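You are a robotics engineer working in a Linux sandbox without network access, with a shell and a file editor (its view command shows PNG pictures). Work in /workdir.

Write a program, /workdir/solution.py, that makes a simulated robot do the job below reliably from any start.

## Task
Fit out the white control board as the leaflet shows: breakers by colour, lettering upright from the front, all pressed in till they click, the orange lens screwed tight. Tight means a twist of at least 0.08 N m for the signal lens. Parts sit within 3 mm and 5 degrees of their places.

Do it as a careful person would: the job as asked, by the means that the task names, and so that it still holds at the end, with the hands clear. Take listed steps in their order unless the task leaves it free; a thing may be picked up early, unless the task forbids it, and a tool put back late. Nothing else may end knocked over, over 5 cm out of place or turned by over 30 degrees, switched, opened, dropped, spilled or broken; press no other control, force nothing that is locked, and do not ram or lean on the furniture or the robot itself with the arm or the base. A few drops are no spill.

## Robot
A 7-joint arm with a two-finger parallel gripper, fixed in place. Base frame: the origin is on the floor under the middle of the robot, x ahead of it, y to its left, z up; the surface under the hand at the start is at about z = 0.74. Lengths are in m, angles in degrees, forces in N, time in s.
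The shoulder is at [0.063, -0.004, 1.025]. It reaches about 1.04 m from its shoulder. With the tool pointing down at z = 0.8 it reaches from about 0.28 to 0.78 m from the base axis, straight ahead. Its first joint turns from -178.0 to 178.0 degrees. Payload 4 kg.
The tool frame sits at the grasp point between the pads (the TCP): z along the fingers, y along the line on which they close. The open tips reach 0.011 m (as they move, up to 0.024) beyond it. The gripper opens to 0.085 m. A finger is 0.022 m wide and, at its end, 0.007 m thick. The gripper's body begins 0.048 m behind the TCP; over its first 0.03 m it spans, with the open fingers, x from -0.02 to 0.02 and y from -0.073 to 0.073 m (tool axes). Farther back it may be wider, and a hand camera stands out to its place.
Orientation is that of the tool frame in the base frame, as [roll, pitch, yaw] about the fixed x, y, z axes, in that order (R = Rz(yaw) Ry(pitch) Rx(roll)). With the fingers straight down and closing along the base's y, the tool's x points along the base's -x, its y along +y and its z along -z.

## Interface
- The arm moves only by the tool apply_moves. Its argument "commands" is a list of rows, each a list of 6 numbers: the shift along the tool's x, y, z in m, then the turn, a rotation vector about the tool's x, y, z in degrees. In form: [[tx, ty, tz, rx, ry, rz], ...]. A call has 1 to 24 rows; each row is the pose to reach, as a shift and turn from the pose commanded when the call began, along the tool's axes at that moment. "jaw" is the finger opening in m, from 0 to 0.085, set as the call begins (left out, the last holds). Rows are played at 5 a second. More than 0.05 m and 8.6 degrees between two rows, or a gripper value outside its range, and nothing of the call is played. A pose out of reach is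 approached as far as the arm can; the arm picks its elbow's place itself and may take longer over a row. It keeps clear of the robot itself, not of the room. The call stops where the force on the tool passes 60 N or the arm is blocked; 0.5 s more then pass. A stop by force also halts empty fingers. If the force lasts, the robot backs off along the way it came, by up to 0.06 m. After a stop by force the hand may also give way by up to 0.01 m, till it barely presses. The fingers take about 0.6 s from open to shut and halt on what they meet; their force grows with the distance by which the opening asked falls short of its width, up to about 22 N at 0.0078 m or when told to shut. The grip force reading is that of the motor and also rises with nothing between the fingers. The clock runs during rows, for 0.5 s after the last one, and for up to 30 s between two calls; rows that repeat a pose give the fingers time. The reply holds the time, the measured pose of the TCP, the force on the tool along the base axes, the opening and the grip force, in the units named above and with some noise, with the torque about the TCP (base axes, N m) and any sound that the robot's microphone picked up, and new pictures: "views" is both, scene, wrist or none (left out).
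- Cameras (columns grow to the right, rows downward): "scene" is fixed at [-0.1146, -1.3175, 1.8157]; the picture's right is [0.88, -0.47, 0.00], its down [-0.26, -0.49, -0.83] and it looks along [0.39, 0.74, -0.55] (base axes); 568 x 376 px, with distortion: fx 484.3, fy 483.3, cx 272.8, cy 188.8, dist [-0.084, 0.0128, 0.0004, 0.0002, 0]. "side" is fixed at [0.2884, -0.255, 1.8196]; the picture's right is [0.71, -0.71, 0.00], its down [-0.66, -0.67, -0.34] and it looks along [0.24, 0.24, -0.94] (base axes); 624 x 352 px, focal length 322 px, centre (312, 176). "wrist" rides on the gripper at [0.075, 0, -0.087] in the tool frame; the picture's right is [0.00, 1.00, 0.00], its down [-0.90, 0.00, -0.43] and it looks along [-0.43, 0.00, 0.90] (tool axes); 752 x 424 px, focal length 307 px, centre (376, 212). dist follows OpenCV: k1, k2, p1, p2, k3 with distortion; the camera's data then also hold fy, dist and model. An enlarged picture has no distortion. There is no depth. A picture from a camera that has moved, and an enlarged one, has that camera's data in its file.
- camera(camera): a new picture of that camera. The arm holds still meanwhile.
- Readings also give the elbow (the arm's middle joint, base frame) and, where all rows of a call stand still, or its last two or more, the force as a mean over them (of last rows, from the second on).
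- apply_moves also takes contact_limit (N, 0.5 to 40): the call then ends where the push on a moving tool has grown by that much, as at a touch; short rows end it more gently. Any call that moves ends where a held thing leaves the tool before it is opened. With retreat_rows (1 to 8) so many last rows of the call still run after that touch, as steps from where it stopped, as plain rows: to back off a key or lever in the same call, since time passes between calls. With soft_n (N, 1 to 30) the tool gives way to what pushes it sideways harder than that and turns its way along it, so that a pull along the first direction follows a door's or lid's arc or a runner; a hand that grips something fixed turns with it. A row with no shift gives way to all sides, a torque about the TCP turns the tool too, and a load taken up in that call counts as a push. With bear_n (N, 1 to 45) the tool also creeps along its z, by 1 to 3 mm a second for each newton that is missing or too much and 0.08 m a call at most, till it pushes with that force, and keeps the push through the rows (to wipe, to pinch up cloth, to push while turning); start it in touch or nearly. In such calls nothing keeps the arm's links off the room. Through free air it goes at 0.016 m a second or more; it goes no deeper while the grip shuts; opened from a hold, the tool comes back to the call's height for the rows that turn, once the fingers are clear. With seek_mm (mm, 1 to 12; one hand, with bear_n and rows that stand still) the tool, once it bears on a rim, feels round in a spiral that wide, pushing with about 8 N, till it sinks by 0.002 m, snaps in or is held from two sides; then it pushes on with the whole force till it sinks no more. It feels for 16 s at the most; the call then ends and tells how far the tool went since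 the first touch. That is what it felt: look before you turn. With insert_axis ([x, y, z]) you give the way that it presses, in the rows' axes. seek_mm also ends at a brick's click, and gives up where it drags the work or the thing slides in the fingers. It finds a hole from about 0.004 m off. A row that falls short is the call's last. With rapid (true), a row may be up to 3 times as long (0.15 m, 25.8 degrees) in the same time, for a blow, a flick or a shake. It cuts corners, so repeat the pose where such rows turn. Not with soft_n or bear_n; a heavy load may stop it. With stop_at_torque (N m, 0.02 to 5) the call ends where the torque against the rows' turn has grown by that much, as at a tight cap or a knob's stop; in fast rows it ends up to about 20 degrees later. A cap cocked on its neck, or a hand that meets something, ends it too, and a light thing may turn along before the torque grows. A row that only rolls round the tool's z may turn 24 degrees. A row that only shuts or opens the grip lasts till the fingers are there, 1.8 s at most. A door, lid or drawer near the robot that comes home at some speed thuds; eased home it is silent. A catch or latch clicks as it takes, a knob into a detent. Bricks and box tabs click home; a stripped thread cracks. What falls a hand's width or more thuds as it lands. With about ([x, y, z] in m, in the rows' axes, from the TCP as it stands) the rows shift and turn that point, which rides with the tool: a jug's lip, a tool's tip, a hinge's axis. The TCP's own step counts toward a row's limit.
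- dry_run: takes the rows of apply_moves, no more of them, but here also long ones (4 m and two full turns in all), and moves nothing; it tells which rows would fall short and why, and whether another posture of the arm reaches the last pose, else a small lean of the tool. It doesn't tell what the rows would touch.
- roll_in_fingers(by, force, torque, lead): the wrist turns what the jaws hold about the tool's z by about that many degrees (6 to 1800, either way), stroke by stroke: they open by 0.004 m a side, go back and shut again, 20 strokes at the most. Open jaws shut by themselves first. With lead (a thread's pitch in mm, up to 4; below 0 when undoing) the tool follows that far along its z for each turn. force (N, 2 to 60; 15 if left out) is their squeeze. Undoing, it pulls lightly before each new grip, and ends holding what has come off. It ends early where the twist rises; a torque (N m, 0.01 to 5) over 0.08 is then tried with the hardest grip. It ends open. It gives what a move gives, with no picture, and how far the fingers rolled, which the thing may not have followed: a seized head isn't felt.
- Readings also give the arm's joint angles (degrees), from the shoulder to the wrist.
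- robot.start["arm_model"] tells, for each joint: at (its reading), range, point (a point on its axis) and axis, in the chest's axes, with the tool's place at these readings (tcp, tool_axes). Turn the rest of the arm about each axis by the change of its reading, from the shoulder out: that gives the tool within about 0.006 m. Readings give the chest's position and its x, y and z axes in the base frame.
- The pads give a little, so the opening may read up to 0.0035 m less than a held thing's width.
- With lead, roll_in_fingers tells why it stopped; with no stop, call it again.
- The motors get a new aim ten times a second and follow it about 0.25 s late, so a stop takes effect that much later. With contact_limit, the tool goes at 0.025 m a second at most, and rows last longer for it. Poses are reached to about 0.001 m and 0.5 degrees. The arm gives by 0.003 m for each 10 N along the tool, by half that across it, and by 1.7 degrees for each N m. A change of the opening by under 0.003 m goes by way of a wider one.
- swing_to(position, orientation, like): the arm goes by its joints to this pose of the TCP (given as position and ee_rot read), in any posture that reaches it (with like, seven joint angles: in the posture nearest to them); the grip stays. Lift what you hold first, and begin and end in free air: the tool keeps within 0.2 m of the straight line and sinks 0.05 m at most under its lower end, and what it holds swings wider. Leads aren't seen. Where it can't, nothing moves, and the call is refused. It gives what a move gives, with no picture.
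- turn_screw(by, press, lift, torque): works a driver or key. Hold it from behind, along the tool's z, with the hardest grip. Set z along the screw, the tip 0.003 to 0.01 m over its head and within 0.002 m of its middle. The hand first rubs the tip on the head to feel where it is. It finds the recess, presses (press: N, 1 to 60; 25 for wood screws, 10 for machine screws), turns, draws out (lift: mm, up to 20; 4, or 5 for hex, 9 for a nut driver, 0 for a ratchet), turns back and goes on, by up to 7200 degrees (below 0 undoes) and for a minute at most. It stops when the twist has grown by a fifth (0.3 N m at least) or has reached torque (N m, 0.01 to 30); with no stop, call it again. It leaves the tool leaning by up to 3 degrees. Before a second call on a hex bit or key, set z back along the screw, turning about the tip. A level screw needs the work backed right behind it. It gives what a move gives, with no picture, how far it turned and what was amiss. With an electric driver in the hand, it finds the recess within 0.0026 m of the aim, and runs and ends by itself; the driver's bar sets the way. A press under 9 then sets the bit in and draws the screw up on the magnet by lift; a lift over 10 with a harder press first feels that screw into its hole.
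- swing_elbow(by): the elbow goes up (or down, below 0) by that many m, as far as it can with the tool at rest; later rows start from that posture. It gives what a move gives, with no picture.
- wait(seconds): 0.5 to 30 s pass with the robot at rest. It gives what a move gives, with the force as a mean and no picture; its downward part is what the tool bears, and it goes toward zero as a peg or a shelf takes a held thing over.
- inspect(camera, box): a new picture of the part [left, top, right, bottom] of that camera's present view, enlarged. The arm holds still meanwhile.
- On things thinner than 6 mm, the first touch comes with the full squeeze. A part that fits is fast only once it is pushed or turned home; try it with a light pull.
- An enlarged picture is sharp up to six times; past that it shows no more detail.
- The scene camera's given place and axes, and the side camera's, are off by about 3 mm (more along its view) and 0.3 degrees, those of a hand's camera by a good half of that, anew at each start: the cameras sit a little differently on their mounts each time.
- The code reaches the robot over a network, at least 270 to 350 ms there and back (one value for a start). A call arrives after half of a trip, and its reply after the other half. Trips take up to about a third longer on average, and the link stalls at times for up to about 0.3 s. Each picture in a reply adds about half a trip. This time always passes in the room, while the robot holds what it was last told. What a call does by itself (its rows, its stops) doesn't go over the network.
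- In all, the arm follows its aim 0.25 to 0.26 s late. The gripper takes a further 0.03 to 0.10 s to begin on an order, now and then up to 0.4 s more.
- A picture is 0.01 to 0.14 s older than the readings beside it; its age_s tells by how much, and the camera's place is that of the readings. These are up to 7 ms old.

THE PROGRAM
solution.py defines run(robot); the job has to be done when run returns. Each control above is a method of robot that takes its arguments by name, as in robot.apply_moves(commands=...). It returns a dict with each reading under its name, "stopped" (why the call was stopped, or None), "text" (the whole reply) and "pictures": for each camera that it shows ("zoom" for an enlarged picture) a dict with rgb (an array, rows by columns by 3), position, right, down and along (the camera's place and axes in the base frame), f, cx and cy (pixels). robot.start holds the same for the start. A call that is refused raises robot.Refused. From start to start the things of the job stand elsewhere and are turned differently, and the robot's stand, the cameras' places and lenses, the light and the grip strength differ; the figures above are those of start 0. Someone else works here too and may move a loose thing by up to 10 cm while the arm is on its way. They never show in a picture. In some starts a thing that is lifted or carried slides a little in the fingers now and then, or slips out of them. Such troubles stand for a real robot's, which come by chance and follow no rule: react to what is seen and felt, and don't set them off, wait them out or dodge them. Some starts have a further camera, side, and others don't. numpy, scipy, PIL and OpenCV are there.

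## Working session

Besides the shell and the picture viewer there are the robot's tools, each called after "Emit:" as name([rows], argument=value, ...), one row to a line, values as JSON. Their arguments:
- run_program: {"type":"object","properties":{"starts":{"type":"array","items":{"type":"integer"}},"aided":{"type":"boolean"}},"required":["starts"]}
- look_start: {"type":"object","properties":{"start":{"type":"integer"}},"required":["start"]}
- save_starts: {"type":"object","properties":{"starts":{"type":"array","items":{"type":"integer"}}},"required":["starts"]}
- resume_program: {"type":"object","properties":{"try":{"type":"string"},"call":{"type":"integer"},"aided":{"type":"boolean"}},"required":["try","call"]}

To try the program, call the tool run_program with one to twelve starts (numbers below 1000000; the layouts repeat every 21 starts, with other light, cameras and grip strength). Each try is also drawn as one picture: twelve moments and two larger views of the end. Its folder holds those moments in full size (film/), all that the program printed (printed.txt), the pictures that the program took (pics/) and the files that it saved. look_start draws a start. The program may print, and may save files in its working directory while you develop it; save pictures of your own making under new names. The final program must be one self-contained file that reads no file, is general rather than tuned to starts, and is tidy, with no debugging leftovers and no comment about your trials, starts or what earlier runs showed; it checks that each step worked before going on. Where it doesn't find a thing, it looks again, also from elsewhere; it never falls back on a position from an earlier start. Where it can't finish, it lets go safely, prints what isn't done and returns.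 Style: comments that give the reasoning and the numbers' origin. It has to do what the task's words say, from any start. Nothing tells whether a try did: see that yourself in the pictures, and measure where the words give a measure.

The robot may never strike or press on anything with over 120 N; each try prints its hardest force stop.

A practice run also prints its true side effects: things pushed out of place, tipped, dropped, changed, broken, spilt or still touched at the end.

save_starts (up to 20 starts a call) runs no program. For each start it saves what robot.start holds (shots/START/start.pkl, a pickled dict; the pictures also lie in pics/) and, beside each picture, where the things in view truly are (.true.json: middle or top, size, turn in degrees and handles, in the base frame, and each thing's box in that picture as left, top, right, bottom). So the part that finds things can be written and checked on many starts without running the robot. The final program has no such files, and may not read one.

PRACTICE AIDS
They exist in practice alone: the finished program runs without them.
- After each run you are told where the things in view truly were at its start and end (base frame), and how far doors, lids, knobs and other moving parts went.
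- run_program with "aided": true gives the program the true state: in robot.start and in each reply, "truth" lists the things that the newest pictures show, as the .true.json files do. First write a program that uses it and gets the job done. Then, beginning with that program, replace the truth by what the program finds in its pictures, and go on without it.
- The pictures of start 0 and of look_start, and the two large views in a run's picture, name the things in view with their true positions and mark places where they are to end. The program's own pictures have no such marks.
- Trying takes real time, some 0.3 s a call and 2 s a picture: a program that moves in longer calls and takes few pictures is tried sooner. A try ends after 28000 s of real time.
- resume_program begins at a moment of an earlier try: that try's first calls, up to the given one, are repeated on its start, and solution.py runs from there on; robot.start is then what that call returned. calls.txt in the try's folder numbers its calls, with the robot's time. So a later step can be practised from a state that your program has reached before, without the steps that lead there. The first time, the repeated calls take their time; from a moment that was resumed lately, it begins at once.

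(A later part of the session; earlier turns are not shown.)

View /workdir/m.png

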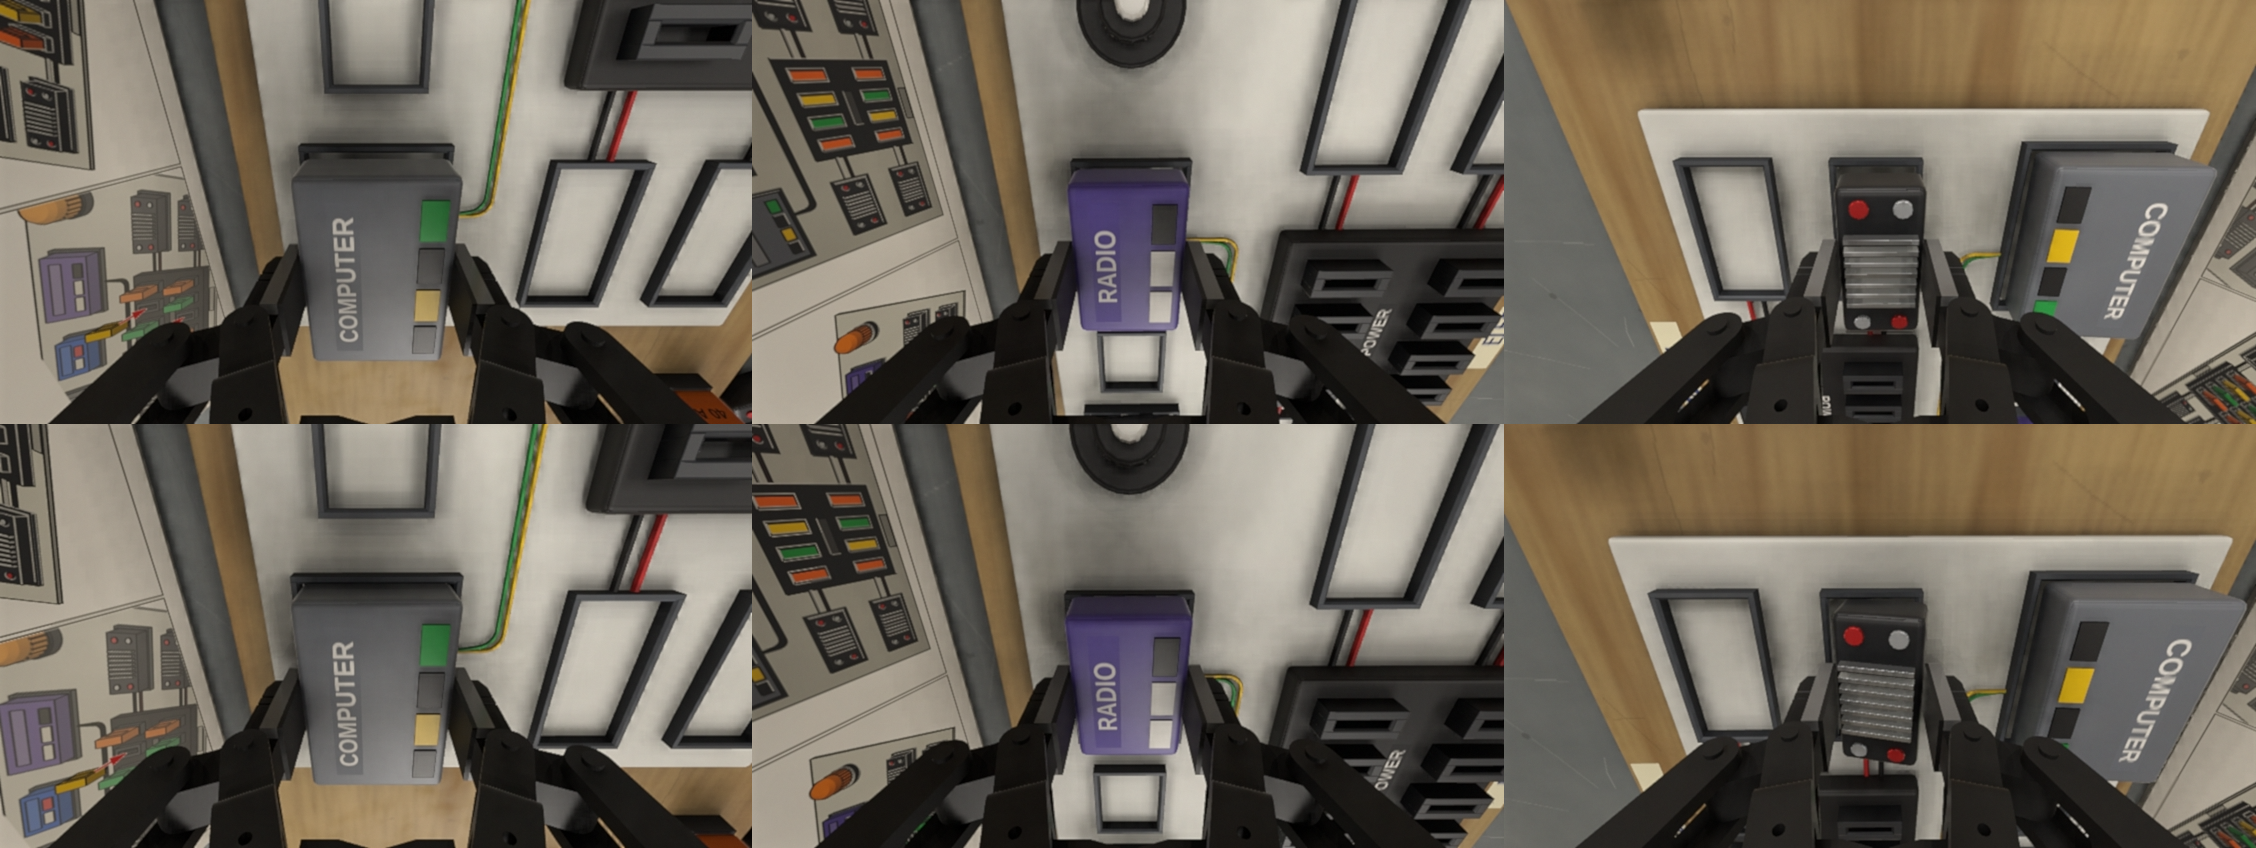

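```bash
cd /workdir; ls; ls dev runs; cat dev/base.py; cat dev/tri.py
```

```text
dev
m.png
m1.png
pics
runs
shots
solution.py
start0
tab.py
dev:
ba.py
base.py
e1.py
e2.py
e3.py
e4.py
he0.npy
mont.py
tri.py

runs:
002_start1
004_start0
005_start0
006_start0
007_start0
008_start0
009_start1
009_start12
009_start3
009_start7
010_start0
010_start19
import numpy as np, cv2, pickle, time
from scipy.spatial.transform import Rotation as Rot
D0=np.diag([-1.,1,-1])
def rz(a): return Rot.from_euler('z',a,degrees=True).as_matrix()
def rv(v): return Rot.from_rotvec(v,degrees=True).as_matrix()
def pose_of(r):
    return np.array(r['position'],float), Rot.from_euler('xyz', r['ee_rot'], degrees=True).as_matrix()
def down(yaw=0, pitch=0):
    # tool down, closing along base y at yaw 0; pitch>0 tips the fingers away from the camera side
    return (Rot.from_euler('z',yaw,degrees=True)*Rot.from_euler('y',-pitch,degrees=True)).as_matrix() @ D0
def split(p,R):
    z=R[:,2]; ax=np.cross([0,0,-1.],z); s=np.linalg.norm(ax)
    lean=ax/s*np.degrees(np.arctan2(s,-z[2])) if s>1e-9 else np.zeros(3)
    Q=rv(-lean)@R@D0
    yaw=np.degrees(np.arctan2(Q[1,0],Q[0,0]))
    w=p-0.31*z; az=np.degrees(np.arctan2(w[1],w[0]-0.06))
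    return lean,(yaw-az)%360-360+az
class Arm:
    def __init__(s, robot):
        s.r=robot; s.last=robot.start; s.p,s.R=pose_of(robot.start)
        l,y=split(s.p,s.R)
        if robot.start['joint angles'][6]>0 and y<-180: y+=360
        if robot.start['joint angles'][6]<0 and y>-180: y-=360
        s.yaw=y
    def go(s,p,R=None,step=0.048,ang=8.3,hold=0,views='none',**kw):
        p=np.array(p,float); R=s.R if R is None else R
        p0=s.p.copy(); l0,y0=split(s.p,s.R); y0+=360*round((s.yaw-y0)/360); l1,y1=split(p,R)
        n=int(max(1,np.ceil(np.linalg.norm(p-p0)/step),np.ceil(np.hypot(np.linalg.norm(l1-l0),y1-y0)*1.03/ang)))
        path=[(p0+(p-p0)*t, rv(l0+(l1-l0)*t)@rz(y0+(y1-y0)*t)@D0,y0+(y1-y0)*t) for t in np.arange(1,n+1)/n]
        path+=[path[-1]]*hold
        while path:
            part,path=path[:20],path[20:]
            rows=[[float(x) for x in list(s.R.T@(q-s.p))+list(Rot.from_matrix(s.R.T@Q).as_rotvec(degrees=True))] for q,Q,_ in part]
            s.last=s.r.apply_moves(commands=rows,views=views,**kw)
            s.p,s.R,s.yaw=part[-1]
            if s.last['stopped']:
                print('STOP',s.last['stopped']); s.p,s.R=pose_of(s.last); return s.last
        mp,mR=pose_of(s.last)
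        print('go',np.round(p,3),round(y1),'err mm',np.round((mp-p)*1e3,1),np.round(Rot.from_matrix(mR@R.T).as_rotvec(degrees=True),1),s.last['joint angles'])
        return s.last
    def save(s,r,name):
        pickle.dump(dict(r,pose=s.last),open(name+'.pkl','wb'))
def proj(c,P):
    d=np.array(P,float)-c['position']; z=d@c['along']
    return np.stack([c['cx']+c['f']*(d@c['right'])/z, c['cy']+c['f']*(d@c['down'])/z],-1)
CAMP=np.array([0.075,0,-0.087]); CAMA=np.array([-0.4297,0,0.9029]); CAMD=np.array([-0.9029,0,-0.4297]); CAMR=np.array([0,1.,0])
def look(a,P,R,dist,zoom,name,v=150):
    # put P on pixel (376,v) at the given distance, and zoom on it
    ray=CAMA+CAMD*(v-212)/306.8; ray/=np.linalg.norm(ray)
    a.go(np.array(P)-R@(CAMP+ray*dist),R,hold=1)
    w,h=376/zoom,212/zoom
    r=a.r.inspect(camera='wrist',box=[376-w,v-h,376+w,v+h]); a.save(r,name); return r
import pickle,numpy as np,cv2
def L(d,n):
    r=pickle.load(open(f'/workdir/runs/{d}/{n}.pkl','rb')); p=r['pictures']; return p.get('zoom') or p['wrist']
def ray(c,uv):
    d=c['along']+c['right']*(uv[0]-c['cx'])/c['f']+c['down']*(uv[1]-c['cy'])/c['f']; return d/np.linalg.norm(d)
def tri(*obs):
    A=np.zeros((3,3));b=np.zeros(3)
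    for c,uv in obs:
        d=ray(c,uv);M=np.eye(3)-np.outer(d,d);A+=M;b+=M@c['position']
    return np.linalg.solve(A,b)
def onz(c,uv,z):
    d=ray(c,uv); return c['position']+d*(z-c['position'][2])/d[2]
def proj(c,P):
    d=np.array(P,float)-c['position']; z=d@c['along']
    return np.stack([c['cx']+c['f']*(d@c['right'])/z, c['cy']+c['f']*(d@c['down'])/z],-1)
from scipy.spatial.transform import Rotation as Rot
def corr(c,x):
    A=np.stack([c['right'],c['down'],c['along']],1); 
    u,_,vt=np.linalg.svd(A); A=u@vt
    p=c['position']+A@x[:3]*1e-3; A=A@Rot.from_rotvec(x[3:6],degrees=True).as_matrix()
    return dict(c,position=p,right=A[:,0],down=A[:,1],along=A[:,2])
def rect(c,z,x0,x1,y0,y1,res=1e-4):
    X,Y=np.meshgrid(np.arange(x1,x0,-res),np.arange(y1,y0,-res),indexing='ij')
    uv=(proj(c,np.stack([X,Y,X*0+z],-1))-0.5).astype(np.float32)
    return cv2.remap(c['rgb'],uv[...,0],uv[...,1],cv2.INTER_CUBIC)
```

```bash
cd /workdir; cat dev/ba.py; cat tab.py; cat dev/mont.py; cat dev/e3.py
```

```text
from tri import *
from scipy.optimize import least_squares
from scipy.spatial.transform import Rotation as Rot
np.set_printoptions(precision=2,suppress=True,linewidth=150)
d='007_start0'
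V=[L(d,n) for n in 'b0 b1 b2 b3 b4'.split()]+[L('006_start0',n) for n in 'b0 b1 b2 b3 f0'.split()]
def corr(c,x):
    A=np.stack([c['right'],c['down'],c['along']],1); 
    u,_,vt=np.linalg.svd(A); A=u@vt
    p=c['position']+A@x[:3]*1e-3; A=A@Rot.from_rotvec(x[3:6],degrees=True).as_matrix()
    return dict(c,position=p,right=A[:,0],down=A[:,1],along=A[:,2])
# rectangles: cx,cy,hx,hy (outer)
R0=np.array([[78,121,31.5,45.5],[78,30,19.5,25.5],[78,-56,25.5,38.5],[-17,122,20.5,38.5],[-84,122,20.5,38.5],[-17,-126,20.5,38.5],[-84,-126,20.5,38.5],[-50,-2,55,55]],float)
x0=np.r_[np.zeros(6),757,763,771,3,1.5,R0.ravel()]
def pts(x,c):
    zb,zt,zp,w,ch=x[6:11]; R=x[11:].reshape(-1,4); out=[]
    cam=c['position']*1e3-[630,10,0]
    for k,r in enumerate(R):
        for ax in (0,1):
            for sg in (-1,1):
                n=np.zeros(3);n[ax]=sg; t=np.zeros(3);t[1-ax]=1
                s=np.linspace(-.7,.7,10)*R0[k,3-ax]
                P=np.r_[r[:2],0]+n*r[2+ax]+s[:,None]*t
                facing=(cam-np.r_[R0[k,:2],0]-n*R0[k,2+ax])@n>0
                if k==7:
                    if not facing: out.append((P+[0,0,zp-0.7],t,n,k))
                    continue
                out.append((P+[0,0,zb if facing else zt],t,n,k))
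                out.append((P-n*w+[0,0,zt-ch if facing else zb],t,-n,k))
    return [np.vstack([o[0] for o in out])*1e-3+[.63,.01,0],np.vstack([np.tile(o[1],(10,1)) for o in out]),np.vstack([np.tile(o[2],(10,1)) for o in out])]
x=x0.copy()
for it,reach in enumerate([14,10,6,4,3,3]):
    obs=[]
    for c in V:
        cc=corr(c,x); P,T,N=pts(x,c); uv=proj(cc,P); t=proj(cc,P+T*1e-3)-uv; t/=np.linalg.norm(t,axis=1)[:,None]
        n=np.c_[-t[:,1],t[:,0]]; n*=np.sign(((proj(cc,P+N*1e-3)-uv)*n).sum(1))[:,None]
        g=cv2.GaussianBlur(c['rgb'].astype(np.float32).mean(2),(0,0),0.7)
        s=np.arange(-reach,reach+.01,.25); Q=(uv[:,None]+n[:,None]*s[None,:,None]).astype(np.float32)-0.5
        pr=cv2.remap(g,Q[...,0],Q[...,1],cv2.INTER_CUBIC); gr=pr[:,4:]-pr[:,:-4]; k=gr.argmax(1)
        ok=(gr.max(1)>30)&(uv[:,0]>5)&(uv[:,0]<747)&(uv[:,1]>5)&(uv[:,1]<419)
        obs.append((ok,uv+n*s[k+2][:,None],n))
    def res(x):
        return np.concatenate([((proj(corr(c,x),pts(x,c)[0])-q)*n).sum(1)[ok] for c,(ok,q,n) in zip(V,obs)]+[(x-x0)*0.02])
    r=least_squares(res,x,loss='cauchy',f_scale=max(.5,reach/5)); x=r.x
    print(it,np.median(np.abs(r.fun)),len(r.fun),x[:11])
print(x[11:].reshape(-1,4))
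np.save('he0.npy',x[:6])
for c,(ok,q,n) in zip(V,obs):
    e=((proj(corr(c,x),pts(x,c)[0])-q)*n).sum(1)[ok]; print(ok.sum(),np.median(np.abs(e)),np.median(e))
import json,glob,pickle,sys
for s in map(int,sys.argv[1:]):
    st=pickle.load(open(f'shots/{s}/start.pkl','rb'))
    T={}
    for f in glob.glob(f'shots/{s}/pics/*.true.json'):
        for t in json.load(open(f))['things']:
            T[(t['name'],tuple(t['centre']))]=t
    print('start',s,st['position'],st['ee_rot'],list(st['pictures']),len(T), st['chest position'])
    for k in sorted(T):
        t=T[k]
        print('   ',t['name'][:10].ljust(10),t['centre'],t['yaw'],t['tilt'],t['foot_top_z'],[ (a,b) for a,b in t.items() if a not in('name','centre','size','yaw','tilt','foot_top_z','box')] or '')
import pickle,cv2,numpy as np,sys
d=sys.argv[1]; names=sys.argv[3:]; nc=int(sys.argv[2])
ims=[]
for n in names:
    if n.endswith('.png'): im=cv2.imread(d+'/'+n)[...,::-1]
    else:
        r=pickle.load(open(d+'/'+n+'.pkl','rb')); p=r['pictures']; im=(p.get('zoom') or p['wrist'])['rgb']
    ims.append(cv2.resize(im,(752,424)) if im.shape[:2]!=(424,752) else im)
while len(ims)%nc: ims.append(np.zeros_like(ims[0]))
M=np.vstack([np.hstack(ims[i:i+nc]) for i in range(0,len(ims),nc)])
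cv2.imwrite('/workdir/m.png',M[...,::-1])
def run(robot):
    print('t0',time.time())
    a=Arm(robot)
    T=robot.start['truth']
    br=np.array([t['centre'] for t in T if 'yellow' in t['name'] and t['tilt']==0 and t['yaw']==-90]+[[0,0,0]])
    g=[t['centre'] for t in T if 'green' in t['name'] and t['tilt']==0 and t['yaw']==-90][0]
    ym=np.median([t['centre'][1] for t in T if 'breaker' in t['name']])
    C=np.array([g[0]+0.1165,g[1]-np.sign(g[1]-ym)*0.275,0.758]); print('C',C)
    for k,(dx,dy,h,yaw,pit) in enumerate([(-0.02,0.32,0.36,-90,-20),(-0.02,0.08,0.34,-90,-15),(-0.0,0,0.36,-180,0),(-0.02,-0.08,0.34,-270,-15),(-0.02,-0.32,0.36,-270,-20)]):
        R=down(yaw,pit); r=a.go(C+[dx,dy,h]-R@CAMP,R,hold=2,views='wrist'); a.save(r,f'v{k}')
        if k==3:
            u,v=proj(r['pictures']['wrist'],C+[0.185,-0.125,0.03]); print(u,v)
            r=robot.inspect(camera='wrist',box=[max(0,u-94),max(0,v-53),max(0,u-94)+188,max(0,v-53)+106]); a.save(r,'leaf')
    odd=[t for t in T if (t['tilt']>0 and 'breaker' in t['name'])]+[t for t in T if 'comp' in t['name']]
    for k,t in enumerate(sorted(odd,key=lambda t:t['centre'][1])):
        P=np.array(t['centre']); az=np.degrees(np.arctan2(P[1],P[0]))
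        look(a,P,down(az-200,-15),0.21,2.5,f'o{k}a')
        look(a,P,down(az-110,10),0.21,2.5,f'o{k}b')
    sc=robot.start['pictures']['scene']; d=sc['position'][:2]-[0.4,0]; yaw=np.degrees(np.arctan2(d[1],d[0]))
    P=sc['position']+sc['along']*0.75-sc['right']*0.1; P[2]=max(P[2],1.0); P[0]=min(P[0],0.55); d=sc['position']-P
    yaw=np.degrees(np.arctan2(d[1],d[0])); pit=np.degrees(np.arctan2(d[2],np.hypot(d[0],d[1])))
    for k,(R,jaw) in enumerate([(down(yaw,pit),0.02),(down(yaw-90,0),0.06)]):
        a.go(P,R,hold=2,jaw=jaw)
        u,v=proj(sc,P-R[:,2]*0.05)
        r=robot.inspect(camera='scene',box=[u-105,v-70,u+105,v+70]); a.save(r,f'g{k}')
    print('t1',time.time())
```

```bash
cd /workdir; python3 dev/mont.py runs/009_start7 2 v0 v1 v2 v3 v4 leaf; cp m.png m1.png; python3 dev/mont.py runs/007_start0 2 c0 p0 r0 v0 k0 l0; python3 tab.py 0 1 2 3 | cut -c1-150
```

```text
start 0 [0.3695, 0.2736, 1.0776] [-180.0, 0.0, 180.0] ['scene', 'wrist', 'side'] 16 [-0.0, -0.0001, 1.0249]
    green brea [0.512, -0.265, 0.77] -90.0 0 [0.753, 0.787] 
    green brea [0.512, 0.285, 0.77] -90.0 0 [0.753, 0.787] 
    orange bre [0.512, -0.305, 0.77] -90.0 0 [0.753, 0.787] 
    orange bre [0.512, -0.225, 0.77] -90.0 0 [0.753, 0.787] 
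    orange bre [0.512, 0.245, 0.77] -90.0 0 [0.753, 0.787] 
    orange bre [0.512, 0.325, 0.77] -90.0 0 [0.753, 0.787] 
    robot comp [0.683, 0.381, 0.763] -143.0 0 [0.751, 0.775] 
    robot radi [0.748, -0.265, 0.761] -63.0 0 [0.751, 0.771] 
    signal len [0.665, -0.333, 0.77] 16.0 0 [0.751, 0.788] 
    speed cont [0.58, 0.362, 0.763] 11.0 0 [0.751, 0.775] 
    speed cont [0.613, 0.283, 0.763] -4.0 0 [0.751, 0.775] 
    speed cont [0.665, -0.422, 0.758] -79.0 10 [0.74, 0.776] 
    speed cont [0.758, -0.368, 0.763] 1.0 0 [0.751, 0.775] 
    voltage re [0.474, -0.401, 0.757] 179.0 30 [0.74, 0.773] 
    yellow bre [0.512, -0.345, 0.77] -90.0 0 [0.753, 0.787] 
    yellow bre [0.512, 0.365, 0.77] -90.0 0 [0.753, 0.787] 
start 1 [0.4449, 0.1167, 1.0801] [179.9, 0.1, 179.9] ['scene', 'wrist', 'side'] 16 [-0.0, -0.0001, 1.0246]
    green brea [0.612, -0.315, 0.77] -90.0 0 [0.753, 0.787] 
    green brea [0.614, 0.215, 0.768] -78.0 0 [0.751, 0.785] 
    orange bre [0.612, -0.355, 0.77] -90.0 0 [0.753, 0.787] 
    orange bre [0.612, -0.275, 0.77] -90.0 0 [0.753, 0.787] 
    orange bre [0.612, 0.275, 0.77] -90.0 0 [0.753, 0.787] 
    orange bre [0.622, 0.159, 0.756] 138.0 90 [0.751, 0.761] 
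    robot comp [0.723, 0.232, 0.763] 104.0 0 [0.751, 0.775] 
    robot radi [0.685, -0.453, 0.759] -131.0 13 [0.74, 0.778] 
    signal len [0.766, -0.402, 0.77] 86.0 0 [0.751, 0.788] 
    speed cont [0.525, -0.333, 0.752] 89.0 0 [0.74, 0.764] 
    speed cont [0.552, -0.187, 0.759] -106.0 16 [0.74, 0.778] 
    speed cont [0.605, 0.387, 0.759] -41.0 11 [0.74, 0.777] 
    speed cont [0.9, 0.265, 0.752] -94.0 0 [0.74, 0.764] 
    voltage re [0.553, -0.409, 0.756] 86.0 24 [0.74, 0.771] 
    yellow bre [0.612, -0.395, 0.77] -90.0 0 [0.753, 0.787] 
    yellow bre [0.612, 0.315, 0.77] -90.0 0 [0.753, 0.787] 
start 2 [0.4581, -0.0398, 1.0386] [-180.0, 0.0, 180.0] ['scene', 'wrist', 'side'] 16 [0.0001, -0.0, 1.0251]
    green brea [0.512, -0.315, 0.77] -90.0 0 [0.753, 0.787] 
    green brea [0.512, 0.235, 0.77] -90.0 0 [0.753, 0.787] 
    orange bre [0.512, -0.355, 0.77] -90.0 0 [0.753, 0.787] 
    orange bre [0.512, -0.275, 0.77] -90.0 0 [0.753, 0.787] 
    orange bre [0.512, 0.195, 0.77] -90.0 0 [0.753, 0.787] 
    orange bre [0.512, 0.275, 0.77] -90.0 0 [0.753, 0.787] 
    robot comp [0.589, 0.221, 0.763] 100.0 0 [0.751, 0.775] 
    robot radi [0.534, -0.465, 0.75] 4.0 0 [0.74, 0.76] 
    signal len [0.64, -0.395, 0.77] -90.0 0 [0.751, 0.788] 
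    speed cont [0.422, -0.211, 0.752] 46.0 0 [0.74, 0.764] 
    speed cont [0.426, 0.047, 0.752] -92.0 0 [0.74, 0.764] 
    speed cont [0.457, -0.364, 0.758] -90.0 27 [0.74, 0.777] 
    speed cont [0.468, 0.375, 0.758] 36.0 26 [0.74, 0.777] 
    voltage re [0.785, -0.314, 0.757] -64.0 18 [0.74, 0.774] 
    yellow bre [0.512, -0.395, 0.77] -90.0 0 [0.753, 0.787] 
    yellow bre [0.512, 0.315, 0.77] -90.0 0 [0.753, 0.787] 
start 3 [0.2335, 0.3962, 1.0654] [-180.0, 0.0, -180.0] ['scene', 'wrist', 'side'] 16 [-0.0001, 0.0, 1.0248]
    green brea [0.505, 0.506, 0.763] 90.0 53 [0.748, 0.777] 
    green brea [0.512, -0.065, 0.77] -90.0 0 [0.753, 0.787] 
    orange bre [0.512, -0.105, 0.77] -90.0 0 [0.753, 0.787] 
    orange bre [0.512, -0.025, 0.77] -90.0 0 [0.753, 0.787] 
    orange bre [0.512, 0.445, 0.77] -90.0 0 [0.753, 0.787] 
    orange bre [0.512, 0.528, 0.771] -90.0 13 [0.754, 0.789] 
    robot comp [0.515, 0.653, 0.758] -49.0 7 [0.74, 0.776] 
    robot radi [0.764, -0.124, 0.761] 57.0 0 [0.751, 0.771] 
    signal len [0.685, -0.157, 0.77] -160.0 0 [0.751, 0.788] 
    speed cont [0.417, 0.06, 0.752] -99.0 0 [0.74, 0.764] 
    speed cont [0.421, 0.209, 0.752] 93.0 0 [0.74, 0.764] 
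    speed cont [0.604, 0.552, 0.763] -14.0 0 [0.751, 0.775] 
    speed cont [0.628, -0.218, 0.752] -176.0 0 [0.74, 0.764] 
    voltage re [0.429, -0.016, 0.75] 78.0 0 [0.74, 0.76] 
    yellow bre [0.512, -0.145, 0.77] -90.0 0 [0.753, 0.787] 
    yellow bre [0.512, 0.565, 0.77] -90.0 0 [0.753, 0.787] 
```

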